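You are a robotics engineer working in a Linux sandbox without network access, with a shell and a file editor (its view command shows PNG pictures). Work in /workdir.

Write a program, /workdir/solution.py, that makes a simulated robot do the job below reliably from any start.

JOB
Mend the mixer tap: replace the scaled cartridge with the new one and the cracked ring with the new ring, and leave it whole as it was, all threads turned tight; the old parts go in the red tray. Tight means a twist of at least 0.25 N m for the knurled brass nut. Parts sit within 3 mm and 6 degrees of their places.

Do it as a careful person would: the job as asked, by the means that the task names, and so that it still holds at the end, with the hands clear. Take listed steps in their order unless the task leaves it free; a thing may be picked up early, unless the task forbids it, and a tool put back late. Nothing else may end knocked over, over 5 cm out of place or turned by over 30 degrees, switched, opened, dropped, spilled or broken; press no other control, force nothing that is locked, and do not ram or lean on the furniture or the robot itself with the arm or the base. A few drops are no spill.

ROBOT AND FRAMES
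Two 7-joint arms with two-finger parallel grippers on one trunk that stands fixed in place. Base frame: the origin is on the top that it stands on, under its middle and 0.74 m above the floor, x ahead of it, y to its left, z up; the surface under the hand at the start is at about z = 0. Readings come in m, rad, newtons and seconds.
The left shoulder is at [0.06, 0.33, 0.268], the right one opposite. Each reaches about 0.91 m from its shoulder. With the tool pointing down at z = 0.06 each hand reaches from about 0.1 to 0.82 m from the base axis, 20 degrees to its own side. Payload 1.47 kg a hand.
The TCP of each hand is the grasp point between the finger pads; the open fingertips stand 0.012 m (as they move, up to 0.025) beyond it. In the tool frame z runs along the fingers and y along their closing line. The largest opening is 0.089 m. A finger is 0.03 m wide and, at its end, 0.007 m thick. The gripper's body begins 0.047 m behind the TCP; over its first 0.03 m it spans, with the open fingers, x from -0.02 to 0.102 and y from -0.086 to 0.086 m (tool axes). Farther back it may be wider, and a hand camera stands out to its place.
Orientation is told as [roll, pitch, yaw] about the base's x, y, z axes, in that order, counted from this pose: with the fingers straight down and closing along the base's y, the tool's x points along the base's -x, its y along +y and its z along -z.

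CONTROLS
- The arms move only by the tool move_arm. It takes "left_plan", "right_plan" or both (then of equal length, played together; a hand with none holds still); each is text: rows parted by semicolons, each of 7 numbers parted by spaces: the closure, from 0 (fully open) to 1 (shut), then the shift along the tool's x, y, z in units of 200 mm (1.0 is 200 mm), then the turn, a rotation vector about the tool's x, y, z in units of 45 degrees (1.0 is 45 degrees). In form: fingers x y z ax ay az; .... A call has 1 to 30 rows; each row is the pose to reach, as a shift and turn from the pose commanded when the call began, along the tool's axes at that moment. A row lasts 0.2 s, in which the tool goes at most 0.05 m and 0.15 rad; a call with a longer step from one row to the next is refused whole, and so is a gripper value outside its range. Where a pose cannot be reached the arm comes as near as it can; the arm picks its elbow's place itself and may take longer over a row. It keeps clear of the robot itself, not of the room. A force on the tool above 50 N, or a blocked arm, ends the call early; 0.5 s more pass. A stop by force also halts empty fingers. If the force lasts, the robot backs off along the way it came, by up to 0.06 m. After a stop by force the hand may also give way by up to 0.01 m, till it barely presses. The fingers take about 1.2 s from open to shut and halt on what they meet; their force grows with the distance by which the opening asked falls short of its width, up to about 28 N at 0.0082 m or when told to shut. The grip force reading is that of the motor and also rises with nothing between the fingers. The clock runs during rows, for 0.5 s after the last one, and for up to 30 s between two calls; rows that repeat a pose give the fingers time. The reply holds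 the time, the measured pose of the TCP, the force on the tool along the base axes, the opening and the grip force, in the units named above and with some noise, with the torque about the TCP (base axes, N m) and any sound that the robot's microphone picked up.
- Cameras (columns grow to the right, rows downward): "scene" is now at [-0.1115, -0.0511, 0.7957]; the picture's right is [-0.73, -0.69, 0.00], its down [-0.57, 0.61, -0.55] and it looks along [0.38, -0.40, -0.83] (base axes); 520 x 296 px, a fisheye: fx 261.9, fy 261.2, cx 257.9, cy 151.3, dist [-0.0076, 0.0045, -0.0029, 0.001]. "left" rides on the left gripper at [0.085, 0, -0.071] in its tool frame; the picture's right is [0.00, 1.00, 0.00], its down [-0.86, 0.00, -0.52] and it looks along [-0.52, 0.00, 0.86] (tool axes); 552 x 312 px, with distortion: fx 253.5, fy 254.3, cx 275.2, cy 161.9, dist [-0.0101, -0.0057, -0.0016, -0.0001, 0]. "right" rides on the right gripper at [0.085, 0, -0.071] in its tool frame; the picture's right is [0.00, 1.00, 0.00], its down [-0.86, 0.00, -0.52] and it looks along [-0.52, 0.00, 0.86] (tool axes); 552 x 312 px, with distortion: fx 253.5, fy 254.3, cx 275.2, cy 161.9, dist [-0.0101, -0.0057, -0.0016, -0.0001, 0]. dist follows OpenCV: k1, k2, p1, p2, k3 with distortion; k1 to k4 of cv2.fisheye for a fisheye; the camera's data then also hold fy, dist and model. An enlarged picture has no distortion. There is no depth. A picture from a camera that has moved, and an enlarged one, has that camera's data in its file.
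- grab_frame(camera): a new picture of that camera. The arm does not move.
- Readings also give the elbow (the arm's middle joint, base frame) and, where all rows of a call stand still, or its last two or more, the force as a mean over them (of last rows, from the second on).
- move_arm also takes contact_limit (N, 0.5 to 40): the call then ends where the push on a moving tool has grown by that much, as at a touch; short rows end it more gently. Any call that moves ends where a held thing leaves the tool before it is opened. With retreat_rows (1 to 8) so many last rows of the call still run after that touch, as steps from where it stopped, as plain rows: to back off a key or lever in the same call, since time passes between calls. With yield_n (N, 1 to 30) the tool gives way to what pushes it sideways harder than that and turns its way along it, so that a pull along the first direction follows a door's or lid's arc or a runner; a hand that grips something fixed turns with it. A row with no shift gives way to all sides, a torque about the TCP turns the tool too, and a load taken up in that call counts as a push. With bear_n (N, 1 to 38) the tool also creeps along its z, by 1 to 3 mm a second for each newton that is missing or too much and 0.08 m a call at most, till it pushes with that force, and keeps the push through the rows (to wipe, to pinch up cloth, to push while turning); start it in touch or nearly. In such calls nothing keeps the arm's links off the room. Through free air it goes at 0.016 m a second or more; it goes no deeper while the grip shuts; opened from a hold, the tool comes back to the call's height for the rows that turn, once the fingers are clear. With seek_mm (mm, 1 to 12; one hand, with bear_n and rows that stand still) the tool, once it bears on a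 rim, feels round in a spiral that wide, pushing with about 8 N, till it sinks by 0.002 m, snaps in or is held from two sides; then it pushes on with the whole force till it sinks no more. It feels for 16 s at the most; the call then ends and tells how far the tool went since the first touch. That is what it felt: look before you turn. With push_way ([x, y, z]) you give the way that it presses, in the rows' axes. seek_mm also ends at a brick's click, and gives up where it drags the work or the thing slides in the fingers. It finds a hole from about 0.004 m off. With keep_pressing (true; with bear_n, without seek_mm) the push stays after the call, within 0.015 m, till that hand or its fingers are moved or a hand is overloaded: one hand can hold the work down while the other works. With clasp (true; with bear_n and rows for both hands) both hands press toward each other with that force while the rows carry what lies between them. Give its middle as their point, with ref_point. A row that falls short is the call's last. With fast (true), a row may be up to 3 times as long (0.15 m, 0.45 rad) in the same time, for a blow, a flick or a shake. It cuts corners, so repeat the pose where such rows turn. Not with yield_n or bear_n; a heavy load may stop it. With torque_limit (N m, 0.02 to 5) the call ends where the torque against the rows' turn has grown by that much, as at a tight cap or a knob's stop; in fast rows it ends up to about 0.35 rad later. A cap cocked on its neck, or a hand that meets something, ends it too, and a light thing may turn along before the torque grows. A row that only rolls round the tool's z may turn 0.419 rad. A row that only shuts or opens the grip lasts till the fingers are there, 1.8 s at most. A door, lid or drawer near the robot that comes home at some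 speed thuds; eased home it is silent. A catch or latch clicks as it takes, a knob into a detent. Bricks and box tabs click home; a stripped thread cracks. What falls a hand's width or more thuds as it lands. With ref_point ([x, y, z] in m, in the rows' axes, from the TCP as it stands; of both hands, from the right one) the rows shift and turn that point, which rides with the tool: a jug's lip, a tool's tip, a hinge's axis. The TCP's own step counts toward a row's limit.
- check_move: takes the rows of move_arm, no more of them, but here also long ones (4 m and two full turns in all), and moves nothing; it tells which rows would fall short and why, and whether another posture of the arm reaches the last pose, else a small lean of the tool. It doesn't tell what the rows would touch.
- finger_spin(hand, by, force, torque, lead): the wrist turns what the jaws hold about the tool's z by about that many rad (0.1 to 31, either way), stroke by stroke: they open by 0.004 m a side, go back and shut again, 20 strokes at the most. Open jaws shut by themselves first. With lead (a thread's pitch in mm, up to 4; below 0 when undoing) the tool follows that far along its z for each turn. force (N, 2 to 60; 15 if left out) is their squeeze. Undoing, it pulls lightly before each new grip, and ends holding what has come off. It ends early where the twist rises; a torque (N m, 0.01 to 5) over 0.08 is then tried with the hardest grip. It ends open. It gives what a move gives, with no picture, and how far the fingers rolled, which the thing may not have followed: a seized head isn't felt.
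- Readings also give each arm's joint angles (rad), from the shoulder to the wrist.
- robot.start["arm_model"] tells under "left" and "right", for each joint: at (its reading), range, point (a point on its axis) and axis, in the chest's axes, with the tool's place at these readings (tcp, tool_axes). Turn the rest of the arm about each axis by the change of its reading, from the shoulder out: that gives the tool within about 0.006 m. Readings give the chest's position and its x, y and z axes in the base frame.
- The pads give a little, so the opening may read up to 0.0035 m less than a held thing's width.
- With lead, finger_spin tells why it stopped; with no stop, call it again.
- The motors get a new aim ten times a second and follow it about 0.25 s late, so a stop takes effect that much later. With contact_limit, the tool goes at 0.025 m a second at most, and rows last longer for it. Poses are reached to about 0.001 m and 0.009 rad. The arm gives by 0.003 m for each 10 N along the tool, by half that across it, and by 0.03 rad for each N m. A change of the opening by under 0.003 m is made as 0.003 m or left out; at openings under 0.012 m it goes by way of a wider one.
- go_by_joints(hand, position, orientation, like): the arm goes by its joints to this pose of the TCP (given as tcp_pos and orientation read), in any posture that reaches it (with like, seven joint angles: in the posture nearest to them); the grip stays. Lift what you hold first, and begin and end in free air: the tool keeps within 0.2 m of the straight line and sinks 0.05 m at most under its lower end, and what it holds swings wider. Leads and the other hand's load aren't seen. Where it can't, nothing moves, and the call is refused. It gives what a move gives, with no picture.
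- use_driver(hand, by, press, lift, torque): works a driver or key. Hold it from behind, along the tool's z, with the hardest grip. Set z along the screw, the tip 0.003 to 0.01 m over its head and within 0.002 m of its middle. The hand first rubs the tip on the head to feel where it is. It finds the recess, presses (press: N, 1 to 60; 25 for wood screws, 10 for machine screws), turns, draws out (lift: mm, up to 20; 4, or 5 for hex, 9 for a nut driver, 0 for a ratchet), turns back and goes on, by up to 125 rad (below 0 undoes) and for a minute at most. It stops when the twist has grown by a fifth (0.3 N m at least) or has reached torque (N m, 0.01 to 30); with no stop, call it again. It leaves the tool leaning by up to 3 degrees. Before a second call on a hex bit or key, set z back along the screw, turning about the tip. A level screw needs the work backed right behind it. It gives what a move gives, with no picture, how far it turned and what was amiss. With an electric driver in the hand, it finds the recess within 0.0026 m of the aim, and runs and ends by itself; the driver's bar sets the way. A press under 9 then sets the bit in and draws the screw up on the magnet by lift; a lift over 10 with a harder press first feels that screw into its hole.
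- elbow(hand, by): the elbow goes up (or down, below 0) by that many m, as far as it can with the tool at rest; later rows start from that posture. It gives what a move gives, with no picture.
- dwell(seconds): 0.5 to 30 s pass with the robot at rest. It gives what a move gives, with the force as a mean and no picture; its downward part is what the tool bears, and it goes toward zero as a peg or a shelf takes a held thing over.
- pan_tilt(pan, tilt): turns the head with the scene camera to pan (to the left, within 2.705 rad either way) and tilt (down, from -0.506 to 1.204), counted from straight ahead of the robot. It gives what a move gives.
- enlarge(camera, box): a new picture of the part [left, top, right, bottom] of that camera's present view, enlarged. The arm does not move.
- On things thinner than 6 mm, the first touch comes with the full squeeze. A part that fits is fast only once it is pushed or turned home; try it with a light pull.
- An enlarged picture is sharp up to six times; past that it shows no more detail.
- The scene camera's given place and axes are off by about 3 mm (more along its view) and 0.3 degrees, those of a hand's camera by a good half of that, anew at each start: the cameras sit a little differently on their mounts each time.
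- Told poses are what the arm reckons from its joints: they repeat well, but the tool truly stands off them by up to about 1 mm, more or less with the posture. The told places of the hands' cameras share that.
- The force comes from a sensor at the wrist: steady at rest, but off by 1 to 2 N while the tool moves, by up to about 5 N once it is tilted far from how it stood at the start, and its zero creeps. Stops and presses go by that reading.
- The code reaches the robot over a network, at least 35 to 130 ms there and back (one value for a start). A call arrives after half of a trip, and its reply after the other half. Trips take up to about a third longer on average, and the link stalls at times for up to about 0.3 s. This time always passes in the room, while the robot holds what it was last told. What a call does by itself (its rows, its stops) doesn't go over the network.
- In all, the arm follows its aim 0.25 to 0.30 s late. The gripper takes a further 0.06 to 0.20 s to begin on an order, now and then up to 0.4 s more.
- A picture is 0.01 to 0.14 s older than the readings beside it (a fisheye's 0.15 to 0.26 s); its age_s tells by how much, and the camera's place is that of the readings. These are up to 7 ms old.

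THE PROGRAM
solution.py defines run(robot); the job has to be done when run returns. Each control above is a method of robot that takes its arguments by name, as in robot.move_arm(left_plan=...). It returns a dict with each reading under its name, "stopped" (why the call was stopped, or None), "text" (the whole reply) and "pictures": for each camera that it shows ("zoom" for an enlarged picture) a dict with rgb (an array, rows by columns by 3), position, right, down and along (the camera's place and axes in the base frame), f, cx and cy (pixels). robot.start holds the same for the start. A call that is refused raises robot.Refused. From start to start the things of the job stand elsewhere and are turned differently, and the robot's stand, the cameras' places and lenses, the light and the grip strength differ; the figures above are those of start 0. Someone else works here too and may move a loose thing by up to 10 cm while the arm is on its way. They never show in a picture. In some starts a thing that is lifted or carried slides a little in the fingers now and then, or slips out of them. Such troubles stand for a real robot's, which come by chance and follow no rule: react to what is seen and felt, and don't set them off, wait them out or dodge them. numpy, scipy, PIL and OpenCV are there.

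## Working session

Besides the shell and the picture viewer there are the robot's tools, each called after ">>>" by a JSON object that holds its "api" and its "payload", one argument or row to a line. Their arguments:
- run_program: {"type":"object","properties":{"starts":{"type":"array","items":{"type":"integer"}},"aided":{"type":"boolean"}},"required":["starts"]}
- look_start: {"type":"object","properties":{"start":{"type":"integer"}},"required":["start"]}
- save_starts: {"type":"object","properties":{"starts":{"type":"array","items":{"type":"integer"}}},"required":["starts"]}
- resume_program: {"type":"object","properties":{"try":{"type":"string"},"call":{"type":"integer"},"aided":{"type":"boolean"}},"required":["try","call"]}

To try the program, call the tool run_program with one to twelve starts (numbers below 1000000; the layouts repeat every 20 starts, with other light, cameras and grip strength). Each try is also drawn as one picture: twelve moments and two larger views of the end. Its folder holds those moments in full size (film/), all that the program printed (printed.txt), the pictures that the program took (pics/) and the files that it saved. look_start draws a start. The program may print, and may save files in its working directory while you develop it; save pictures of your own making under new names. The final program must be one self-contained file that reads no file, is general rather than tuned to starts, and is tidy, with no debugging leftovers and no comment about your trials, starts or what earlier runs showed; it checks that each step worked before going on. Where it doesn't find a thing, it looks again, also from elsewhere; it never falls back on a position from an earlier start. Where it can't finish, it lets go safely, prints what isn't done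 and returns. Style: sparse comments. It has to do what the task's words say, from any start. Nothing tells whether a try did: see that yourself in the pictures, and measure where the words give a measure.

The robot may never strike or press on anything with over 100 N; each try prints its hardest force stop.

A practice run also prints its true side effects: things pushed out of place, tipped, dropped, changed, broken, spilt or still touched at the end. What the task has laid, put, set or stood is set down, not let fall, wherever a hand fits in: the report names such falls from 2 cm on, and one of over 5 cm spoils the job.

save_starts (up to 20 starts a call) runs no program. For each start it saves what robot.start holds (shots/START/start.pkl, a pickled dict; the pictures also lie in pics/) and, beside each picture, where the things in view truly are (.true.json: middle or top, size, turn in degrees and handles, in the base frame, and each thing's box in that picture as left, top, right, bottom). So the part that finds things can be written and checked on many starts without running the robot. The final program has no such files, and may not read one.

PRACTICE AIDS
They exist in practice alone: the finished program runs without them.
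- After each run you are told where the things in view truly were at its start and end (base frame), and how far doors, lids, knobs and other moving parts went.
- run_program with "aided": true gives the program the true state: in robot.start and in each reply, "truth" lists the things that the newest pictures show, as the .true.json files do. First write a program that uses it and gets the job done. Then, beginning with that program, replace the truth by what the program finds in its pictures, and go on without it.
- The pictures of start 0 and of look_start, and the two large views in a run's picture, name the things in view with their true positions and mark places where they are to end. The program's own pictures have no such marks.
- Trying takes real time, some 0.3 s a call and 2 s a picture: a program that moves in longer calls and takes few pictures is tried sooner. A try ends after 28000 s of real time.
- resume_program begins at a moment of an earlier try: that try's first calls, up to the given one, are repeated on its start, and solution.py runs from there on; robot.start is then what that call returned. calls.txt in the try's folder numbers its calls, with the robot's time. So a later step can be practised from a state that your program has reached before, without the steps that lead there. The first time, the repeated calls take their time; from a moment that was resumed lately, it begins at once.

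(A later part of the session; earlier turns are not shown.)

```bash
cd /workdir && cat dev/p4.py dev/spy.py
```

```text
# ---------------------------------------------------------------- the job

@dataclass(eq=False)
class Part:
    name: str
    outline: Callable
    radius: float
    height: float
    width: float            # where the fingers take it
    hold: float             # the TCP's height over its foot in the grip
    seat: float             # its foot's height in the tap
    entry: float            # its foot's height where it first meets the tap
    sides: int = 0          # how many ways the fingers can take it; 0 if round
    pose: Pose = None       # where it stands, when neither held nor in the tap
    handle: tuple = ()

    @property
    def footprint(self):
        return [(0, self.radius), *self.handle]

    @property
    def opening(self):
        return self.width + (0.016 if self.height < 0.01 else 0.022)


def cartridge(name):
    return Part(name, cartridge_outline, 0.019, 0.066, 0.009, 0.071, 0.078, 0.107, sides=4)


def ring(name):
    return Part(name, ring_outline, 0.017, 0.008, 0.034, 0.026, 0.112, 0.122)


ALL_YAWS = np.arange(24) * PI / 12
LOOKOUTS = ((0.42, 0.22, -0.36), (0.24, 0.14, -0.22), (0.33, 0.4, -0.55), (0.35, 0.1, -0.2))
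COLLAR = 0.107
HOVER = 0.115
CLEAR = 0.17


class Job:
    def __init__(self, robot):
        self.robot = robot
        self.arms = Arm(robot, "left"), Arm(robot, "right")
        self.lever = Part("lever", lever_outline, 0.019, 0.028, 0.038, 0.028, 0.133, 0.144, sides=2,
                          handle=((0.035, 0.012), (0.055, 0.012), (0.078, 0.012)))
        self.cover = Part("cover", cover_outline, 0.027, 0.036, 0.054, 0.032, 0.095, 0.124)
        self.nut = Part("nut", nut_outline, 0.023, 0.026, 0.046, 0.028, 0.098, 0.120)
        self.old_ring, self.new_ring = ring("cracked ring"), ring("new ring")
        self.old_cartridge, self.new_cartridge = cartridge("scaled cartridge"), cartridge("new cartridge")
        self.stack = [self.old_cartridge, self.old_ring, self.nut, self.cover, self.lever]
        self.parts = self.stack + [self.new_cartridge, self.new_ring]
        self.arm = self.table = self.held = self.grip = None

    @property
    def tap(self):
        return self.table.tap

    # ---- getting about

    def survey(self):
        """Looks straight down from both hands till the tap and the red tray are found."""
        views, lever = [], None
        for arm in self.arms:
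            arm.go_to_height(0.43, rest=0)
        for k, (x, left, right) in enumerate(LOOKOUTS):
            for arm, y in zip(self.arms, (left, right)):
                arm.go([x, y, 0.43], yaw=PI, pitch=0.545)
                views.append(arm.frame())
                lever = lever or self.spot_lever(arm, views[-1], self.lever.seat)
            if k:
                self.table = Table(views)
                if lever and self.table.red_tray:
                    self.table.tap = Pose(np.r_[lever.xy, 0], lever.yaw)
                    return
        raise Trouble("the tap or the red tray is not in sight")

    def spot_lever(self, arm, view, z):
        for strength, xy in dot_hints(view, z + 0.024, 3):
            guess = Pose(np.r_[xy, z])
            near = strength > 0.1 and arm.close_up(guess.place, 0.03, 0.03)
            pose = near and find_dots(near, guess, 0.03)
            if pose:
                return pose
        return None

    def heights(self, but=None):
        return self.table.heights([part for part in self.parts if part.pose and part is not but])

    def best_yaw(self, xy, z, gap, yaws=ALL_YAWS, but=None):
        yaws = np.asarray(yaws)
        return yaws[self.merit(xy, z, gap, yaws, but).argmax()]

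    def merit(self, xy, z, gap, yaws, but=None):
        height = self.heights(but)
        if np.linalg.norm(xy - self.tap.xy) > 0.02:
            height[np.linalg.norm(CELLS - self.tap.xy, axis=-1) < 0.029] = 0.165
        clear = room(height, hand_discs(z, gap), xy[None], yaws)[:, 0]
        ease = self.arm.ease(xy, yaws)
        turn = np.abs([self.arm.winding(xy, yaw) for yaw in yaws])
        return np.minimum(clear, 0.025) + 0.004 * np.minimum(ease, 1.2) - (ease < 0.35) - 0.0003 * turn

    def travel(self, xy, z, yaw, gap=None):
        """Goes over the things on the table and in front of the leaflet."""
        arm = self.arm

        def within_reach(point):
            return arm.shoulder + (point - arm.shoulder) * min(1, 0.65 / arm.distance(point))

        def in_front(point):
            leaflet = self.table.leaflet
            behind = local(leaflet, point)[0] - 0.02 if leaflet else 0
            return point - behind * unit(leaflet.yaw) if behind > 0 else point

        if np.linalg.norm(xy - arm.place[:2]) > 0.035 or abs(arm.winding(xy, yaw)) > 0.3:
            start, end = within_reach(arm.place[:2]), within_reach(xy)
            a, b = in_front(start), in_front(end)
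            t = np.clip((arm.shoulder - a) @ (b - a) / ((b - a) @ (b - a) + 1e-9), 0, 1)
            nearest = a + t * (b - a)
            if 0 < t < 1 and arm.distance(nearest) < 0.21:
                nearest = arm.shoulder + 0.21 * unit(arm.azimuth(nearest))
            if arm.place[2] < CRUISE - 0.002:
                arm.go([*arm.place[:2], max(arm.place[2], CLEAR)], [*start, CRUISE], rest=0)
            level = max(CRUISE, arm.place[2])
            arm.go([*a, level], [*nearest, level], [*b, level], [*end, level], yaw=yaw, gap=gap, rest=0)
            arm.go([*end, CRUISE], [*xy, max(z, CLEAR)], [*xy, z], yaw=yaw, rest=2)
        else:
            level = max(z, arm.place[2])
            arm.go([*arm.place[:2], level], [*xy, level], [*xy, z], yaw=yaw, gap=gap, rest=2)

    def withdraw(self, arm):
        xy, z = arm.place[:2], arm.place[2]
        inward = arm.shoulder + min(0.6, arm.distance(xy)) * unit(arm.azimuth(xy))
        if z < 0.33:
            arm.go([*xy, max(z, CLEAR)], [*inward, 0.33], rest=0)
        arm.go([0.3, 0.52 * arm.side, 0.42], yaw=PI)

    def use_arm_for(self, *places):
        """Keeps the arm at work if it reaches the places with ease, else takes the nearer."""
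        def stretch(arm):
            return max(arm.distance(xy) for xy in places)

        arm = self.arm if self.arm and stretch(self.arm) < 0.63 else min(self.arms, key=stretch)
        if arm is not self.arm:
            self.withdraw(next(other for other in self.arms if other is not arm))
            self.arm = arm
        if not arm.calibrated:
            self.calibrate()

    # ---- seeing

    def measure(self, part, guess, reach, turn=0.1):
        """The part's pose from a close-up, if it stands within `reach` of the guess."""
        view = self.arm.close_up(guess.place, part.radius + reach + 0.003, part.height)
        return view and self.measure_in(view, part, guess, reach, turn)

    def measure_in(self, view, part, guess, reach, turn=0.1):
        if part is self.lever:
            return find_dots(view, guess, reach + 0.01)
        outline = part.outline
        if part.sides and part in self.stack:
            outline = stem_outline
        if part.sides and turn > 0.3:
            guess = fit(view, barrel_outline, guess, (reach, reach, 0))
            guess = fit(view, outline, guess, (0, 0, 0), turn)
            reach, turn = 0.002, 0.1
        pose = fit(view, outline, guess, (reach, reach, 0), turn if part.sides else 0)
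        return pose if pose.score > 0.17 else None

    def measure_tap(self, reach, view=None):
        """The pose of the tap's topmost part, or of its collar."""
        if self.stack:
            top = self.stack[-1]
            guess = Pose(np.r_[self.tap.xy, top.seat], self.tap.yaw)
            return self.measure_in(view, top, guess, reach) if view else self.measure(top, guess, reach)
        guess = Pose(np.r_[self.tap.xy, COLLAR], self.tap.yaw)
        view = view or self.arm.close_up(guess.place, 0.022 + reach, 0)
        pose = fit(view, collar_outline, guess, (reach, reach, 0), 0.15)
        return pose if pose.score > 0.15 else None

    def sight_tap(self, yaw):
        """Hovers by the tap, so that nothing held hides it, and finds its axis anew."""
        top = self.stack[-1].seat + self.stack[-1].height if self.stack else COLLAR
        z = max(top, 0.144 if self.stack else 0) + (self.held.hold + 0.024 if self.held else 0.04)
        for turn, reach in ((0, 0.007), (0, 0.02), (1.2, 0.02)):
            yaw += turn * np.sign(wrap(yaw - self.arm.azimuth(self.tap.xy)))
            self.travel(self.tap.xy + (0.03 if self.held else 0) * unit(yaw), z, yaw)
            pose = self.measure_tap(reach)
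            if pose:
                keyed = not self.stack or self.stack[-1].sides
                self.table.tap = Pose(np.r_[pose.xy, 0], pose.yaw if keyed else self.tap.yaw)
                return
        raise Trouble("the tap is not as it should be")

    def calibrate(self):
        """Finds the camera's true mounting from views of the tap all round."""
        arm, sights = self.arm, []
        top = self.stack[-1].seat + self.stack[-1].height if self.stack else COLLAR
        turns = [0.6, 1.9, 3.2, 4.5, 5.7]
        if abs(arm.winding(self.tap.xy, arm.azimuth(self.tap.xy) + turns[0])) > PI:
            turns.reverse()
        for turn, z in zip(turns, (0.235, 0.2, 0.235, 0.2, 0.2)):
            self.travel(self.tap.xy, z, arm.azimuth(self.tap.xy) + turn, FULL_GAP)
            view = arm.close_up(np.r_[self.tap.xy, top - 0.03], 0.042, 0.03)
            pose = self.measure_tap(0.012, view)
            if pose:
                level = top - 0.004 * (self.lever in self.stack)
                sights.append((view.picture, view.pixel([*pose.xy, level]), level, pose.yaw))
        if len(sights) < 3:
            raise Trouble("the tap cannot be seen well enough")

        def misfit(x):
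            misses = [View(picture, x[:6]).point(pixel, z) - x[6:] for picture, pixel, z, _ in sights]
            return np.r_[np.ravel(misses) / 0.0002, x[:3] / 0.002, x[3:6] / 0.003]

        x = least_squares(misfit, np.r_[arm.fix, self.tap.xy], x_scale=0.001).x
        arm.fix, arm.calibrated = x[:6], True
        self.misfit = misfit(x)[:-6] * .2
        yaw = self.tap.yaw + np.median([wrap(sight[3] - self.tap.yaw) for sight in sights])
        self.table.tap = Pose(np.r_[x[6:], 0], yaw)

    def locate(self, part):
        """Finds a loose part: where it was last seen, else round about there."""
        arm, known = self.arm, part.pose
        yaw = self.grasp_yaw(part, known)
        self.travel(known.xy, HOVER, yaw, part.opening)
        pose = known.score and self.measure(part, known, 0.008, 0.15)
        if not pose:
            pose = self.search(part, known.xy)
        return pose

    def search(self, part, xy):
        arm = self.arm
        for turn in (PI, PI / 2, -PI / 2, 0.6):
            yaw = arm.azimuth(xy) + turn
            self.travel(xy + 0.02 * unit(yaw), CRUISE, yaw, FULL_GAP)
            view = arm.frame()
            if part is self.lever:
                pose = self.spot_lever(arm, view, 0)
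                if pose:
                    return pose
                continue
            places = xy + grid(steps(0.16, 0.0015), steps(0.16, 0.0015)).reshape(-1, 2)
            places = np.c_[places, np.full(len(places), 0.002)]
            draw = barrel_outline if part.sides else part.outline
            field = cv2.GaussianBlur(view.edges(), (0, 0), 0.8)
            scores = support(view, field, draw(1000 * (view.place - [*xy, 0])), 0, places)
            for _, place in peaks(scores, places, 4, 0.02):
                pose = self.measure(part, Pose(np.r_[place[:2], self.table.floor(place[:2])]), 0.006, PI)
                if pose:
                    return pose
        raise Trouble(f"the {part.name} is not to be found")

    # ---- handling

    def grasp_yaw(self, part, pose):
        z = pose.place[2] + part.hold
        if not part.sides:
            return self.best_yaw(pose.xy, z, part.opening, but=part)
        turns = np.arange(part.sides) * 2 * PI / part.sides
        merit = self.merit(pose.xy, z, part.opening, pose.yaw + turns, part)
        if part not in self.stack:
            merit += self.merit(self.tap.xy, part.seat + part.hold, part.opening, self.tap.yaw + turns, part)
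        if part is self.new_cartridge:
            merit[1::2] += 0.01
        return pose.yaw + turns[merit.argmax()]

    def take(self, part, pose, yaw):
        """Lowers the open fingers round the part and shuts them if it is still there."""
        arm = self.arm
        self.travel(pose.xy, pose.place[2] + part.height + 0.035, yaw, part.opening)
        arm.aim([*pose.xy, arm.place[2]], yaw)
        if arm.go_to_height(pose.place[2] + part.hold, step=0.005, contact_limit=6):
            return False
        pose = self.measure(part, pose, 0.003, 0.05)
        if not pose:
            return False
        self.grip = Pose((pose.place - arm.tcp) @ about_z(yaw) * [1, 0, 1], wrap(pose.yaw - yaw))
        arm.go(gap=0, rest=0)
        if abs(arm.gap - part.width) > 0.004:
            arm.go(gap=part.opening, rest=0)
            return False
        self.held, part.pose = part, None
        return True

    def check_grip(self):
        """Measures how the held part sits in the fingers now."""
        arm, part = self.arm, self.held
        if arm.gap < part.width - 0.005:
            raise Trouble(f"the {part.name} has slipped out of the fingers")
        turn = about_z(yaw_of(arm.axes))
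        guess = Pose(arm.tcp + turn @ self.grip.place, yaw_of(arm.axes) + self.grip.yaw)
        view = arm.close_up(guess.place - [0, 0, 0.012], part.radius + 0.006, part.height + 0.018)
        swivel = 0.25 if part is self.lever else 0
        kept = fit(view, part.outline, guess, (0.002, 0.002, 0), swivel)
        slid = fit(view, part.outline, Pose(guess.place - [0, 0, 0.004], kept.yaw), (0.004, 0.004, 0.012))
        pose = kept if kept.score > 0.88 * slid.score else slid
        self.note("grip", kept, slid, guess)
        self.grip = Pose((pose.place - arm.tcp) @ turn, wrap(pose.yaw - yaw_of(arm.axes)), pose.score)

    def note(self, *a):
        pass

    def let_go(self):
        self.arm.go(gap=self.held.opening, rest=0)
        self.held = None

    def take_off(self, part):
        """Pulls the tap's topmost part off, gently enough that the tap stays standing."""
        arm = self.arm
        for _ in range(3):
            yaw = self.grasp_yaw(part, Pose(np.r_[self.tap.xy, part.seat], self.tap.yaw))
            self.sight_tap(yaw)
            seated = Pose(np.r_[self.tap.xy, part.seat], self.tap.yaw)
            if not self.take(part, seated, self.grasp_yaw(part, seated) if part.sides else yaw):
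                continue
            start = arm.tcp[2]
            for _ in range(30):
                arm.go(arm.place + [0, 0, 0.002], rest=0)
                if arm.tcp[2] > start + 0.003 and arm.push > -2.5:
                    break
            if arm.gap > part.width - 0.004:
                self.stack.remove(part)
                return
        raise Trouble(f"the {part.name} does not come off")

    def unscrew(self):
        arm, nut = self.arm, self.nut
        yaw = arm.azimuth(self.tap.xy) + 0.6
        self.sight_tap(yaw)
        self.travel(self.tap.xy, 0.16, yaw, nut.opening)
        arm.aim([*self.tap.xy, 0.16], yaw)
        arm.go_to_height(nut.seat + nut.hold, step=0.005, contact_limit=6)
        for _ in range(4):
            if "come off" in arm.spin(by=-30, lead=-2, force=25):
                arm.closure = 1.0
                self.stack.remove(nut)
                self.held, self.grip = nut, Pose(np.array([0, 0, -nut.hold]))
                return
        raise Trouble("the nut does not come off")

    def set_down(self, xy, yaw):
        arm, part = self.arm, self.held
        floor = self.table.floor(xy)
        self.travel(xy, floor + part.hold + 0.022, yaw)
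        self.check_grip()
        rests = floor - self.grip.place[2]
        arm.go_to_height(rests + 0.004, rest=0)
        arm.go_to_height(rests - 0.005, step=0.002, contact_limit=3)
        part.pose = Pose(np.r_[arm.tcp[:2] + about_z(yaw)[:2, :2] @ self.grip.xy, floor], yaw + self.grip.yaw, 1)
        self.let_go()
        arm.go_to_height(HOVER, rest=2)
        part.pose = self.measure(part, part.pose, 0.005) or part.pose

    def park(self):
        """Stands the held part on a free place near the tap."""
        arm, part = self.arm, self.held
        places = CELLS[::3, ::3].reshape(-1, 2)
        places = places[(np.abs(arm.distance(places) - 0.42) < 0.15) & (places[:, 0] > 0.1)]
        if self.table.leaflet:
            places = places[local(self.table.leaflet, places)[:, 0] < 0]
        height = np.maximum(self.heights(), 0.07 * self.table.taken)
        height[np.linalg.norm(CELLS - self.tap.xy, axis=-1) < 0.029] = 0.165
        ahead = np.cos(self.grip.yaw)
        discs = hand_discs(part.hold, part.opening) + [(a * ahead, 0, r, 0) for a, r in part.footprint]
        yaws = ALL_YAWS[::2]
        merit = np.minimum(room(height, discs, places, yaws), 0.03)
        merit -= 0.03 * np.linalg.norm(places - self.tap.xy, axis=1)
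        merit -= (arm.ease(places, yaws[:, None]) < 0.8) + 0.001 * np.abs(wrap(yaws - arm.yaw))[:, None]
        i, j = np.unravel_index(merit.argmax(), merit.shape)
        self.set_down(places[j], yaws[i])

    def discard(self, along):
        """Sets the held part down in the red tray, `along` its length from the middle, toward the arm."""
        arm, part, tray = self.arm, self.held, self.table.red_tray
        way = unit(tray.yaw) * np.sign(unit(tray.yaw) @ (arm.shoulder - tray.xy))
        xy = tray.xy + along * way
        self.set_down(xy, self.best_yaw(xy, TRAY_FLOOR + part.hold, part.opening))

    def fetch(self, part):
        for _ in range(4):
            pose = part.pose = self.locate(part)
            yaw = self.grasp_yaw(part, pose)
            if np.linalg.norm(pose.xy - self.arm.place[:2]) > 0.012 or abs(wrap(yaw - self.arm.yaw)) > 0.3:
                continue
            if self.take(part, pose, yaw):
                return
        raise Trouble(f"the {part.name} cannot be picked up")

    def bring(self, part):
        """Fetches the part and holds it just over its way into the tap."""
        arm = self.arm
        self.fetch(part)
        if part.sides:
            yaw = self.tap.yaw - self.grip.yaw
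        else:
            yaw = self.best_yaw(self.tap.xy, part.seat + part.hold, part.opening)
        self.sight_tap(yaw)
        self.travel(self.tap.xy, arm.place[2], yaw)
        self.check_grip()
        if part.sides:
            yaw = self.tap.yaw - self.grip.yaw
        self.over = self.tap.xy - about_z(yaw)[:2, :2] @ self.grip.xy, yaw

    def offer(self, part):
        self.bring(part)
        xy, yaw = self.over
        arm = self.arm
        arm.go([*xy, arm.place[2]], yaw=yaw, rest=0)
        arm.aim([*xy, max(part.entry, 0.144 if self.stack else 0) + 0.004 - self.grip.place[2]], yaw)
        return arm.go_to_height(part.seat - self.grip.place[2] - 0.001, step=0.003, contact_limit=4)

    def push_on(self, part):
        arm = self.arm
        self.offer(part)
        if part is not self.new_ring:
            arm.go(rest=14, bear_n=30)
        self.let_go()
        self.stack.append(part)

    def screw_on(self):
        arm = self.arm
        self.offer(self.nut)
        for _ in range(4):
            if arm.spin(by=30, lead=2, force=25, torque=0.4):
                break
        self.held = None
        arm.closure = 1 - self.nut.opening / FULL_GAP
        self.stack.append(self.nut)

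    def work(self):
        self.survey()
        self.use_arm_for(self.tap.xy, self.table.red_tray.xy, self.table.parts_tray.xy)
        for part in (self.new_cartridge, self.new_ring):
            part.pose = self.search(part, self.table.parts_tray.xy)
        for part in (self.lever, self.cover):
            self.take_off(part)
            self.park()
        self.unscrew()
        self.park()
        self.take_off(self.old_ring)
        self.discard(-0.005)
        self.take_off(self.old_cartridge)
        self.discard(0.042)
        self.push_on(self.new_cartridge)
        self.push_on(self.new_ring)
        self.screw_on()
        self.push_on(self.cover)
        self.push_on(self.lever)
        self.sight_tap(self.arm.yaw)
        self.withdraw(self.arm)


import pickle, time, traceback, sys
class Spy:
    def __init__(s, robot):
        s._r=robot;s.start=robot.start;s.Refused=robot.Refused;s.T={};s.data=[];s.n=0;s.last=robot.start;s.job=None
        s.f=open('log.txt','w');s.note(robot.start,'start',{})
    def log(s,*a): print(*a,file=s.f,flush=True)
    def where(s):
        f=sys._getframe();o=[]
        while f:
            if isinstance(f.f_locals.get('self'),Job) and f.f_code.co_name not in('work',):
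                p=f.f_locals.get('part');o.append(f.f_code.co_name+(':'+p.name.replace(' ','_') if isinstance(p,Part) and not any(':' in x for x in o) else ''))
            f=f.f_back
        return '/'.join(o[::-1])
    def note(s,r,call,kw):
        w=s.where()
        if 't' in r and call!='start':
            s.last=r
            h=kw.get('hand') or ('left' if 'left_plan' in kw else 'right')
            ex=[l[:150] for l in r['text'].split('\n') if not l.startswith(('left_','right_','t:','chest','head')) and 'joints allow' not in l]
            o={k:v for k,v in kw.items() if not k.endswith('plan') and k!='hand'}
            s.log(s.n,r['t'],w,h[0],call if call!='move_arm' else '',o or '',r[h+'_tcp_pos'],r[h+'_orientation'],'F',r[h+'_contact_force'],'M',r[h+'_moment'],'g',r[h+'_finger_gap'],round(r[h+'_finger_force']),*ex)
        for t in r.get('truth',[]):
            n=t['name']
            if n in s.T and 'centre' in t and n!='red towel':
                if np.linalg.norm(np.array(t['centre'])-s.T[n]['centre'])>.0015 or abs(t['yaw']-s.T[n]['yaw'])>1 or t['tilt']!=s.T[n]['tilt']: s.log('      TRUTH',n,t['centre'],t['yaw'],t['tilt'],t['foot_top_z'])
                else: continue
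            s.T[n]=t
        for k,p in r.get('pictures',{}).items():
            q=dict(p);q['rgb']=cv2.imencode('.png',p['rgb'])[1]
            if call!='start': s.log(s.n,'pic',len(s.data),w,k)
            s.data.append(dict(tag=w,cam=k,pic=q,n=s.n,truth={**s.T,**{t['name']:t for t in r.get('truth',[])}},fix=s.job.arm.fix if s.job and s.job.arm else np.zeros(6),hand=kw.get('camera'),read={a:b for a,b in s.last.items() if a not in('pictures','truth','text','arm_model')}))
    def __getattr__(s,name):
        def f(**kw):
            r=getattr(s._r,name)(**kw);s.n+=1;s.note(r,name,kw);return r
        return f
def fmt(p): return 'None' if not isinstance(p,Pose) else '(%.1f %.1f %.1f y%.1f s%.2f)'%(*(p.place*1e3),np.degrees(wrap(p.yaw)),p.score)
def run(robot):
    S=Spy(robot);t0=time.time();job=S.job=Job(S);g=globals()
    def logged(name):
        f=g[name]
        def h(view,*a,**k):
            r=f(view,*a,**k)
            guess=[x for x in a if isinstance(x,Pose)][0]
            S.log('      ',name,getattr(a[0],'__name__',''),fmt(guess),'->',fmt(r))
            for d in S.data[-3:]:
                if d['pic']['position'] is view.picture['position'] and r: d.setdefault('fits',[]).append((getattr(a[0],'__name__','lever_outline'),r.place,r.yaw,r.score))
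            return r
        g[name]=h
    logged('fit');logged('find_dots')
    if 'tweak' in g: tweak(job,S)
    try: job.work();print('finished')
    except Exception: print(traceback.format_exc()[-500:]);S.log(traceback.format_exc())
    finally:
        pickle.dump(S.data,open('data.pkl','wb'));print('real',int(time.time()-t0),'sim',S.last['t'],'calls',S.n)
        for a in job.arms: S.log('fix',a.hand,np.round(a.fix*1e3,1))
        S.log('misfit',np.round(getattr(job,'misfit',0),2))
```

```bash
cd /workdir && ls runs/ | tail -12; grep -n "push_on:new_cartridge\|TRUTH" runs/013_start1/log.txt | sed -n '1,5p'; awk '/push_on:new_cart/{f=1} f' runs/013_start1/log.txt | cut -c1-260 | sed 's/push_on://; s/offer\///; s/bring\///' | head -150
```

```text
012_start13
012_start14
012_start15
012_start16
012_start4
012_start6
012_start7
012_start8
012_start9
013_start1
013_start4
013_start8
71:      TRUTH chrome cover [0.202, 0.116, 0.113] -74.0 0 [0.095, 0.131]
72:      TRUTH chrome lever [0.211, 0.082, 0.147] -74.0 0 [0.133, 0.161]
74:      TRUTH mixer tap body [0.218, 0.057, 0.054] -74.0 0 [0.0, 0.107]
75:      TRUTH chrome lever [0.211, 0.082, 0.155] -74.0 0 [0.141, 0.17]
77:      TRUTH chrome lever [0.212, 0.081, 0.222] -74.0 0 [0.207, 0.236]
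181 336.8 new_cartridge l  {'bear_n': 30} [0.2014, 0.1152, 0.1554] [-0.009, 0.001, -2.962] F [-5.0, 7.7, 28.8] M [0.67, 0.27, -0.03] g 0.0092 29
      TRUTH new cartridge [0.2, 0.118, 0.117] -170.0 2 [0.083, 0.151]
182 338.4 new_cartridge/let_go l   [0.2013, 0.1153, 0.1555] [-0.009, 0.001, -2.962] F [-0.2, -0.9, 0.3] M [0.13, -0.02, 0.01] g 0.0311 0
183 339.4 push_on/fetch/locate:new_ring/travel l   [0.2, 0.1177, 0.2207] [0.002, 0.0, -2.955] F [0.0, -0.8, -0.2] M [0.13, 0.0, 0.0] g 0.0311 0
184 342.2 push_on/fetch/locate:new_ring/travel l   [0.2895, 0.2738, 0.2259] [-0.004, -0.003, -1.567] F [-0.3, -1.0, -0.2] M [0.15, -0.03, 0.0] g 0.05 0
185 343.8 push_on/fetch/locate:new_ring/travel l   [0.2898, 0.2723, 0.1099] [-0.002, -0.002, -1.569] F [0.1, -0.8, 0.2] M [0.13, 0.02, 0.0] g 0.05 0
186 pic 43 push_on/fetch/locate/measure:new_ring zoom
       fit ring_outline (290.7 271.8 4.0 y0.0 s0.44) -> (290.7 271.3 4.0 y0.0 s0.44)
187 345.4 push_on/fetch/take:new_ring/travel l   [0.2903, 0.2713, 0.0443] [-0.002, -0.002, -1.569] F [0.1, -0.9, 0.4] M [0.15, 0.03, 0.01] g 0.05 0
188 346.4 push_on/fetch/take:new_ring l   [0.2902, 0.2714, 0.0443] [-0.002, -0.002, -1.569] F [0.1, -1.0, 0.3] M [0.15, 0.01, 0.0] g 0.05 0
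189 347.4 push_on/fetch/take:new_ring l   [0.2913, 0.2712, 0.0453] [-0.002, -0.002, -1.569] F [0.6, -0.9, 0.2] M [0.14, 0.11, -0.01] g 0.05 0
190 348.4 push_on/fetch/take:new_ring l   [0.2904, 0.2711, 0.046] [0.007, -0.002, -1.569] F [0.5, -0.8, 0.2] M [0.12, 0.08, 0.0] g 0.05 0
191 350.0 push_on/fetch/take:new_ring l  {'contact_limit': 6} [0.2905, 0.2717, 0.0301] [0.007, -0.002, -1.569] F [0.2, -0.9, 0.3] M [0.14, 0.03, 0.0] g 0.05 0
192 pic 44 push_on/fetch/take/measure:new_ring zoom
       fit ring_outline (290.7 271.3 4.0 y0.0 s0.44) -> (290.5 271.7 4.0 y0.0 s0.33)
193 351.5 push_on/fetch/take:new_ring l   [0.2906, 0.2716, 0.0303] [0.009, -0.002, -1.569] F [0.3, -0.9, 0.5] M [0.13, 0.04, 0.01] g 0.0337 28
194 353.2 push_on/bring:new_ring/sight_tap/travel l   [0.2901, 0.2703, 0.2347] [0.007, -0.002, -1.567] F [0.2, -1.0, -0.3] M [0.16, 0.05, 0.0] g 0.0337 28
      TRUTH new ring [0.29, 0.27, 0.215] -80.0 0 [0.21, 0.219]
195 355.7 push_on/bring:new_ring/sight_tap/travel l   [0.1794, 0.0962, 0.2341] [-0.006, 0.007, -2.36] F [-0.1, -1.2, 0.3] M [0.19, -0.01, 0.0] g 0.0337 27
      TRUTH new ring [0.179, 0.096, 0.214] -126.0 1 [0.21, 0.218]
196 357.7 push_on/bring:new_ring/sight_tap/travel l   [0.178, 0.0955, 0.1939] [0.002, 0.002, -2.361] F [-0.1, -0.9, 0.1] M [0.13, -0.01, 0.0] g 0.0337 28
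      TRUTH new ring [0.178, 0.095, 0.174] -126.0 0 [0.17, 0.178]
197 pic 45 push_on/sight_tap/measure_tap/measure:new_cartridge zoom
       fit stem_outline (200.0 116.9 78.0 y-74.2 s0.00) -> (199.7 114.2 78.0 y-76.2 s0.20)
198 359.3 push_on/bring:new_ring/travel l   [0.1993, 0.1148, 0.1939] [0.002, 0.001, -2.36] F [0.2, -0.8, 0.0] M [0.14, 0.03, 0.0] g 0.0337 27
      TRUTH new ring [0.199, 0.115, 0.174] -126.0 0 [0.17, 0.178]
199 pic 46 push_on/check_grip:new_ring zoom
       fit ring_outline (199.3 114.8 167.8 y-45.2 s0.00) -> (198.2 112.9 167.8 y-45.2 s0.35)
       fit ring_outline (199.3 114.8 163.8 y-45.2 s0.00) -> (198.1 112.9 167.8 y-45.2 s0.36)
200 360.7 push_on/offer:new_ring l   [0.2005, 0.116, 0.194] [0.002, 0.0, -2.36] F [0.0, -0.6, 0.3] M [0.09, -0.01, 0.01] g 0.0337 28
201 361.7 push_on/offer:new_ring l   [0.2006, 0.116, 0.1733] [-0.005, -0.002, -2.356] F [0.2, -0.8, 0.1] M [0.12, 0.02, 0.0] g 0.0337 28
      TRUTH new ring [0.2, 0.116, 0.154] -125.0 0 [0.149, 0.158]
202 364.9 push_on/offer:new_ring l  {'contact_limit': 4} [0.2008, 0.1163, 0.1422] [-0.005, -0.002, -2.356] F [0.0, -0.7, 1.6] M [0.16, 0.02, 0.01] g 0.0337 28 stopped in row 13 (left hand): the force on the tool changed by as much as was asked; the commanded p
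      TRUTH new ring [0.2, 0.116, 0.122] -125.0 1 [0.118, 0.127]
203 366.1 new_ring/let_go l   [0.2008, 0.1163, 0.1422] [-0.007, -0.002, -2.356] F [0.2, -0.8, 0.6] M [0.13, 0.03, 0.01] g 0.0497 0
      TRUTH new ring [0.2, 0.116, 0.122] -125.0 2 [0.117, 0.127]
204 367.4 screw_on/fetch/locate:nut/travel l   [0.2003, 0.1163, 0.2352] [-0.004, -0.002, -2.356] F [-0.3, -0.8, 0.3] M [0.13, -0.03, 0.0] g 0.0497 0
205 371.7 screw_on/fetch/locate:nut/travel l   [0.1252, 0.7087, 0.2341] [0.002, 0.0, -0.26] F [0.0, -0.9, 0.3] M [0.16, -0.01, 0.01] g 0.0677 0
206 373.3 screw_on/fetch/locate:nut/travel l   [0.1273, 0.7083, 0.115] [0.0, 0.0, -0.26] F [0.1, -0.8, 0.3] M [0.12, 0.01, 0.0] g 0.0677 0
207 pic 47 screw_on/fetch/locate/measure:nut zoom
       fit nut_outline (127.4 708.8 0.0 y-30.0 s0.51) -> (127.5 708.8 0.0 y-30.0 s0.53)
208 374.9 screw_on/fetch/take:nut/travel l   [0.1276, 0.7086, 0.0615] [0.0, 0.0, -0.258] F [-0.2, -1.0, 0.3] M [0.16, -0.03, 0.01] g 0.0677 0
209 375.9 screw_on/fetch/take:nut l   [0.1276, 0.7087, 0.0616] [0.002, 0.0, -0.258] F [-0.2, -1.0, 0.3] M [0.16, -0.02, 0.01] g 0.0677 0
210 378.1 screw_on/fetch/take:nut l  {'contact_limit': 6} [0.1277, 0.7081, 0.028] [0.0, 0.0, -0.26] F [-0.1, -0.8, 0.7] M [0.12, -0.01, 0.01] g 0.0677 0
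211 pic 48 screw_on/fetch/take/measure:nut zoom
       fit nut_outline (127.5 708.8 0.0 y-30.0 s0.53) -> (127.2 708.8 0.0 y-30.0 s0.49)
212 380.1 screw_on/fetch/take:nut l   [0.1277, 0.708, 0.0281] [0.002, 0.0, -0.26] F [-0.1, -0.7, 1.0] M [0.12, -0.02, 0.01] g 0.0461 27
213 381.9 screw_on/bring:nut/sight_tap/travel l   [0.1277, 0.7085, 0.2351] [0.002, 0.0, -0.26] F [-0.2, -0.8, -0.7] M [0.12, -0.05, 0.0] g 0.0461 27
      TRUTH knurled brass nut [0.127, 0.709, 0.22] 94.0 0 [0.207, 0.233]
214 386.7 screw_on/bring:nut/sight_tap/travel l   [0.1922, 0.171, 0.2355] [0.002, 0.0, -2.878] F [0.1, -0.9, -0.7] M [0.15, 0.02, 0.0] g 0.0455 26
      TRUTH knurled brass nut [0.193, 0.171, 0.221] -60.0 0 [0.207, 0.234]
215 388.4 screw_on/bring:nut/sight_tap/travel l   [0.1693, 0.115, 0.2363] [0.002, 0.002, -3.142] F [0.2, -0.8, -0.6] M [0.13, 0.04, 0.01] g 0.0455 27
      TRUTH knurled brass nut [0.17, 0.115, 0.221] -75.0 0 [0.208, 0.234]
216 390.4 screw_on/bring:nut/sight_tap/travel l   [0.1687, 0.1141, 0.1959] [0.002, 0.002, -3.142] F [0.2, -1.3, -0.7] M [0.19, 0.03, 0.0] g 0.0455 26
      TRUTH knurled brass nut [0.169, 0.114, 0.181] -75.0 0 [0.168, 0.194]
217 pic 49 screw_on/sight_tap/measure_tap/measure:new_ring zoom
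       fit ring_outline (199.7 114.2 112.0 y-76.2 s0.00) -> (198.9 116.4 112.0 y-76.2 s0.27)
218 391.7 screw_on/bring:nut/travel l   [0.1989, 0.117, 0.1964] [0.0, -0.002, 3.14] F [-0.4, -0.8, -0.8] M [0.12, -0.07, -0.01] g 0.0455 27
      TRUTH knurled brass nut [0.199, 0.117, 0.181] -75.0 0 [0.168, 0.194]
219 pic 50 screw_on/check_grip:nut zoom
       fit nut_outline (199.6 117.0 168.4 y164.9 s0.00) -> (200.0 117.3 168.4 y164.9 s0.41)
       fit nut_outline (199.6 117.0 164.4 y164.9 s0.00) -> (199.0 117.2 167.5 y164.9 s0.53)
220 393.1 screw_on/offer:nut l   [0.1979, 0.1159, 0.1958] [0.0, -0.002, 3.14] F [0.1, -1.1, -0.5] M [0.17, 0.01, 0.0] g 0.0455 27
221 394.1 screw_on/offer:nut l   [0.1987, 0.116, 0.1778] [0.0, -0.002, 3.14] F [-0.2, -0.6, -0.8] M [0.09, -0.02, 0.0] g 0.0455 27
      TRUTH knurled brass nut [0.199, 0.116, 0.163] -75.0 0 [0.15, 0.176]
222 398.1 screw_on/offer:nut l  {'contact_limit': 4} [0.199, 0.1168, 0.1317] [-0.002, 0.0, 3.142] F [1.7, -2.2, -4.9] M [0.01, -0.02, 0.03] g 0.0452 26 stopped in row 17 (left hand): the force on the tool changed by as much as was asked; the commanded pose now
      TRUTH new cartridge [0.199, 0.118, 0.117] -170.0 3 [0.083, 0.15]
      TRUTH new ring [0.2, 0.117, 0.122] -124.0 0 [0.118, 0.126]
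      TRUTH knurled brass nut [0.2, 0.117, 0.117] -79.0 0 [0.104, 0.13]
223 419.3 screw_on l finger_spin {'by': 30, 'lead': 2, 'force': 25, 'torque': 0.4} [0.206, 0.13, 0.1311] [0.002, 0.002, 0.651] F [0.0, -0.8, 0.0] M [0.13, 0.0, 0.0] g 0.0677 0 fingers rolled: 3.508 strokes: 3 stopped: the twist at the wrist rose to the torque 
      TRUTH mixer tap body [0.157, 0.135, 0.054] -176.0 0 [0.0, 0.107]
      TRUTH new cartridge [0.219, 0.14, 0.116] 85.0 3 [0.083, 0.15]
      TRUTH new ring [0.218, 0.14, 0.122] 35.0 1 [0.117, 0.126]
      TRUTH knurled brass nut [0.219, 0.14, 0.116] 79.0 0 [0.103, 0.129]
224 420.6 push_on/fetch/locate:cover/travel l   [0.2062, 0.1305, 0.2354] [-0.002, 0.002, 0.649] F [0.1, -1.0, 0.3] M [0.14, 0.01, -0.01] g 0.0677 0
225 424.1 push_on/fetch/locate:cover/travel l   [0.3326, -0.0482, 0.2338] [-0.002, -0.007, 2.621] F [-0.1, -1.0, 0.4] M [0.15, -0.02, 0.01] g 0.0763 0
226 425.8 push_on/fetch/locate:cover/travel l   [0.3317, -0.0471, 0.1148] [-0.001, 0.0, 2.62] F [0.1, -1.0, 0.0] M [0.15, 0.01, 0.01] g 0.0763 0
227 pic 51 push_on/fetch/locate/measure:cover zoom
       fit cover_outline (331.3 -48.2 0.0 y60.8 s0.29) -> (331.3 -47.9 0.0 y60.8 s0.29)
228 427.1 push_on/fetch/take:cover/travel l   [0.3315, -0.047, 0.0704] [-0.001, 0.0, 2.62] F [0.1, -1.1, 0.3] M [0.17, 0.02, 0.0] g 0.0763 0
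229 428.1 push_on/fetch/take:cover l   [0.3315, -0.0481, 0.0704] [-0.001, 0.002, 2.62] F [0.2, -1.4, 0.3] M [0.22, 0.04, 0.0] g 0.0763 0
230 430.6 push_on/fetch/take:cover l  {'contact_limit': 6} [0.3321, -0.0478, 0.0323] [-0.001, 0.0, 2.62] F [0.2, -1.2, 0.1] M [0.17, 0.03, 0.0] g 0.0763 0
231 pic 52 push_on/fetch/take/measure:cover zoom
       fit cover_outline (331.3 -47.9 0.0 y60.8 s0.29) -> (331.6 -47.4 0.0 y60.8 s0.21)
232 432.6 push_on/fetch/take:cover l   [0.3321, -0.0478, 0.0325] [0.0, 0.002, 2.62] F [-0.2, -0.9, 0.5] M [0.14, -0.02, 0.0] g 0.0536 27
233 434.3 push_on/bring:cover/sight_tap/travel l   [0.331, -0.0476, 0.2345] [-0.001, 0.0, 2.618] F [0.0, -1.0, -0.2] M [0.15, 0.0, -0.01] g 0.0536 27
      TRUTH chrome cover [0.331, -0.048, 0.22] 61.0 0 [0.202, 0.238]
234 436.2 push_on/bring:cover/sight_tap/travel l   [0.1731, 0.1311, 0.2346] [-0.002, -0.004, 2.62] F [0.1, -1.1, -0.1] M [0.18, 0.02, 0.0] g 0.0533 27
      TRUTH chrome cover [0.173, 0.131, 0.221] 66.0 0 [0.202, 0.239]
235 437.4 push_on/bring:cover/sight_tap/travel l   [0.1727, 0.1312, 0.2004] [-0.002, -0.002, 2.62] F [0.2, -0.9, 0.1] M [0.13, 0.03, 0.01] g 0.0533 26
      TRUTH chrome cover [0.172, 0.131, 0.186] 66.0 0 [0.168, 0.205]
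236 pic 53 push_on/sight_tap/measure_tap/measure:nut zoom
       fit nut_outline (198.9 116.4 98.0 y-76.2 s0.00) -> (198.0 114.2 98.0 y-76.2 s0.04)
237 438.7 push_on/bring:cover/sight_tap/travel l   [0.1728, 0.1311, 0.2005] [-0.002, -0.002, 2.62] F [0.3, -0.9, 0.1] M [0.13, 0.05, 0.01] g 0.0533 26
238 pic 54 push_on/sight_tap/measure_tap/measure:nut zoom
       fit nut_outline (198.9 116.4 98.0 y-76.2 s0.00) -> (218.6 138.7 98.0 y-76.2 s0.16)
239 439.8 push_on/bring:cover/sight_tap/travel l   [0.1728, 0.1309, 0.2353] [-0.002, -0.002, 2.62] F [-0.1, -1.3, 0.4] M [0.19, -0.01, 0.0] g 0.0533 26
      TRUTH chrome cover [0.173, 0.131, 0.221] 66.0 0 [0.203, 0.239]
240 442.2 push_on/bring:cover/sight_tap/travel l   [0.2036, 0.1461, 0.2352] [0.0, 0.0, 1.414] F [0.3, -0.9, 0.1] M [0.14, 0.03, 0.0] g 0.0533 26
      TRUTH chrome cover [0.203, 0.146, 0.221] -3.0 0 [0.203, 0.239]
241 443.4 push_on/bring:cover/sight_tap/travel l   [0.2033, 0.1462, 0.1996] [0.0, -0.002, 1.417] F [-0.2, -0.7, -0.2] M [0.1, -0.03, 0.01] g 0.0533 26
      TRUTH chrome cover [0.203, 0.146, 0.186] -3.0 0 [0.168, 0.204]
242 pic 55 push_on/sight_tap/measure_tap/measure:nut zoom
       fit nut_outline (198.9 116.4 98.0 y-76.2 s0.00) -> (218.6 135.8 98.0 y-76.2 s0.16)
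Traceback (most recent call last):
  File "solution.py", line 1097, in run
    try: job.work();print('finished')
         ~~~~~~~~^^
  File "solution.py", line 1041, in work
    self.push_on(self.cover)
    ~~~~~~~~~~~~^^^^^^^^^^^^
  File "solution.py", line 1008, in push_on
    self.offer(part)
    ~~~~~~~~~~^^^^^^
  File "solution.py", line 999, in offer
    self.bring(part)
    ~~~~~~~~~~^^^^^^
  File "solution.py", line 991, in bring
    self.sight_tap(yaw)
    ~~~~~~~~~~~~~~^^^^^
  File "solution.py", line 786, in sight_tap
    raise Trouble("the tap is not as it should be")
<run_path>.Trouble: the tap is not as it should be

fix left [ 0.  -0.2 -0.9  0.6 -0.3 -0.2]
fix right [0. 0. 0. 0. 0. 0.]
misfit [-0.03 -0.2   0.1   0.17  0.01 -0.15  0.01  0.18 -0.07 -0.01]
```

```bash
cd /workdir && ls runs/ | tr '\n' ' '; echo; for s in 4 8; do echo == $s; grep -A6 "'lead': 2" runs/013_start$s/log.txt | cut -c1-420; done; echo; grep -l "lead.: 2\|lead=2" -r runs/*/calls.txt | head -30
```

```text
002_start1 003_start1 004_start1 005_start1 006_start1 007_start1 008_start1 009_start1 010_start1 011_start0 011_start2 011_start3 011_start5 012_start10 012_start11 012_start12 012_start13 012_start14 012_start15 012_start16 012_start4 012_start6 012_start7 012_start8 012_start9 013_start1 013_start4 013_start8 
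== 4
== 8
241 461.8 screw_on l finger_spin {'by': 30, 'lead': 2, 'force': 25, 'torque': 0.4} [0.3478, 0.1001, 0.1327] [0.003, -0.004, 1.798] F [-0.2, -0.1, 0.1] M [0.01, -0.04, -0.01] g 0.068 0 fingers rolled: 3.491 strokes: 4 stopped: the twist at the wrist rose to the torque asked for
      TRUTH new cartridge [0.347, 0.101, 0.116] -150.0 2 [0.083, 0.15]
      TRUTH new ring [0.347, 0.1, 0.122] 152.0 1 [0.117, 0.126]
      TRUTH knurled brass nut [0.347, 0.101, 0.116] 8.0 0 [0.103, 0.129]
242 463.1 push_on/offer/bring/fetch/locate:cover/travel l   [0.3479, 0.1007, 0.2351] [0.002, -0.002, 1.798] F [0.0, 0.0, 0.1] M [0.0, 0.0, -0.01] g 0.068 0
243 465.7 push_on/offer/bring/fetch/locate:cover/travel l   [0.2857, -0.1432, 0.2347] [0.004, -0.004, 1.312] F [-0.4, 0.3, -0.1] M [-0.05, -0.05, -0.01] g 0.0759 0
244 467.3 push_on/offer/bring/fetch/locate:cover/travel l   [0.2843, -0.1434, 0.1151] [0.0, 0.0, 1.312] F [-0.1, 0.1, 0.0] M [-0.02, -0.01, -0.01] g 0.0759 0
```

```bash
cd /workdir && ls runs/013_start1; tail -30 runs/013_start1/calls.txt | cut -c1-200; cat runs/013_start1/printed.txt | cut -c1-300 | tail -20
```

```text
calls.txt
data.pkl
film
film.png
log.txt
pics
printed.txt
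solution.py
213 381.9 s move_arm
214 386.7 s move_arm
215 388.4 s move_arm
216 390.4 s move_arm
217 390.5 s enlarge
218 391.7 s move_arm
219 391.8 s enlarge
220 393.1 s move_arm
221 394.1 s move_arm
222 398.1 s move_arm
223 419.3 s finger_spin
224 420.6 s move_arm
225 424.1 s move_arm
226 425.8 s move_arm
227 425.8 s enlarge
228 427.1 s move_arm
229 428.1 s move_arm
230 430.6 s move_arm
231 430.6 s enlarge
232 432.6 s move_arm
233 434.3 s move_arm
234 436.2 s move_arm
235 437.4 s move_arm
236 437.5 s enlarge
237 438.7 s move_arm
238 438.8 s enlarge
239 439.8 s move_arm
240 442.2 s move_arm
241 443.4 s move_arm
242 443.5 s enlarge
e "solution.py", line 1041, in work
    self.push_on(self.cover)
    ~~~~~~~~~~~~^^^^^^^^^^^^
  File "solution.py", line 1008, in push_on
    self.offer(part)
    ~~~~~~~~~~^^^^^^
  File "solution.py", line 999, in offer
    self.bring(part)
    ~~~~~~~~~~^^^^^^
  File "solution.py", line 991, in bring
    self.sight_tap(yaw)
    ~~~~~~~~~~~~~~^^^^^
  File "solution.py", line 786, in sight_tap
    raise Trouble("the tap is not as it should be")
<run_path>.Trouble: the tap is not as it should be

real 584 sim 443.4 calls 242
```

```bash
cd /workdir && for r in 002 003 004 005 006 007 008 009 010; do echo "== $r: $(wc -l < runs/${r}_start1/calls.txt) calls; spins: $(grep -c finger_spin runs/${r}_start1/calls.txt)"; grep -i "rolled\|twist" runs/${r}_start1/printed.txt | cut -c1-330 | head -8; done; grep -c finger_spin runs/01[12]*/calls.txt
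```

```text
== 002:  calls; spins: 
== 003: 15 calls; spins: 0
== 004: 43 calls; spins: 0
== 005: 65 calls; spins: 0
== 006: 67 calls; spins: 1
['fingers rolled: -3.142', 'strokes: 2']
== 007: 67 calls; spins: 2
['fingers rolled: -12.566', 'strokes: 5'] [0.274, -0.833, 0.756, 2.866, 0.632, 1.04, 2.34]
['fingers rolled: -10.123', 'strokes: 4', 'stopped: it has come off its thread and is still held'] [0.124, -0.976, 0.873, 2.836, 0.754, 1.18, 2.934]
dict_keys(['stopped', 'text', 't', 'left_tcp_pos', 'left_orientation', 'left_contact_force', 'left_moment', 'left_finger_gap', 'left_finger_force', 'left_joint angles', 'left_elbow', 'right_tcp_pos', 'right_orientation', 'right_contact_force', 'right_moment', 'right_finger_gap', 'right_finger_force', 'right_joint angles', 'right
== 008: 118 calls; spins: 2
== 009: 119 calls; spins: 2
== 010: 151 calls; spins: 2
runs/011_start0/calls.txt:2
runs/011_start2/calls.txt:2
runs/011_start3/calls.txt:2
runs/011_start5/calls.txt:2
runs/012_start10/calls.txt:2
runs/012_start11/calls.txt:2
runs/012_start12/calls.txt:2
runs/012_start13/calls.txt:2
runs/012_start14/calls.txt:2
runs/012_start15/calls.txt:2
runs/012_start16/calls.txt:2
runs/012_start4/calls.txt:2
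runs/012_start6/calls.txt:2
runs/012_start7/calls.txt:2
runs/012_start8/calls.txt:2
runs/012_start9/calls.txt:2bash: runs/002_start1/calls.txt: No such file or directory
grep: runs/002_start1/calls.txt: No such file or directory
grep: runs/002_start1/printed.txt: No such file or directory
```

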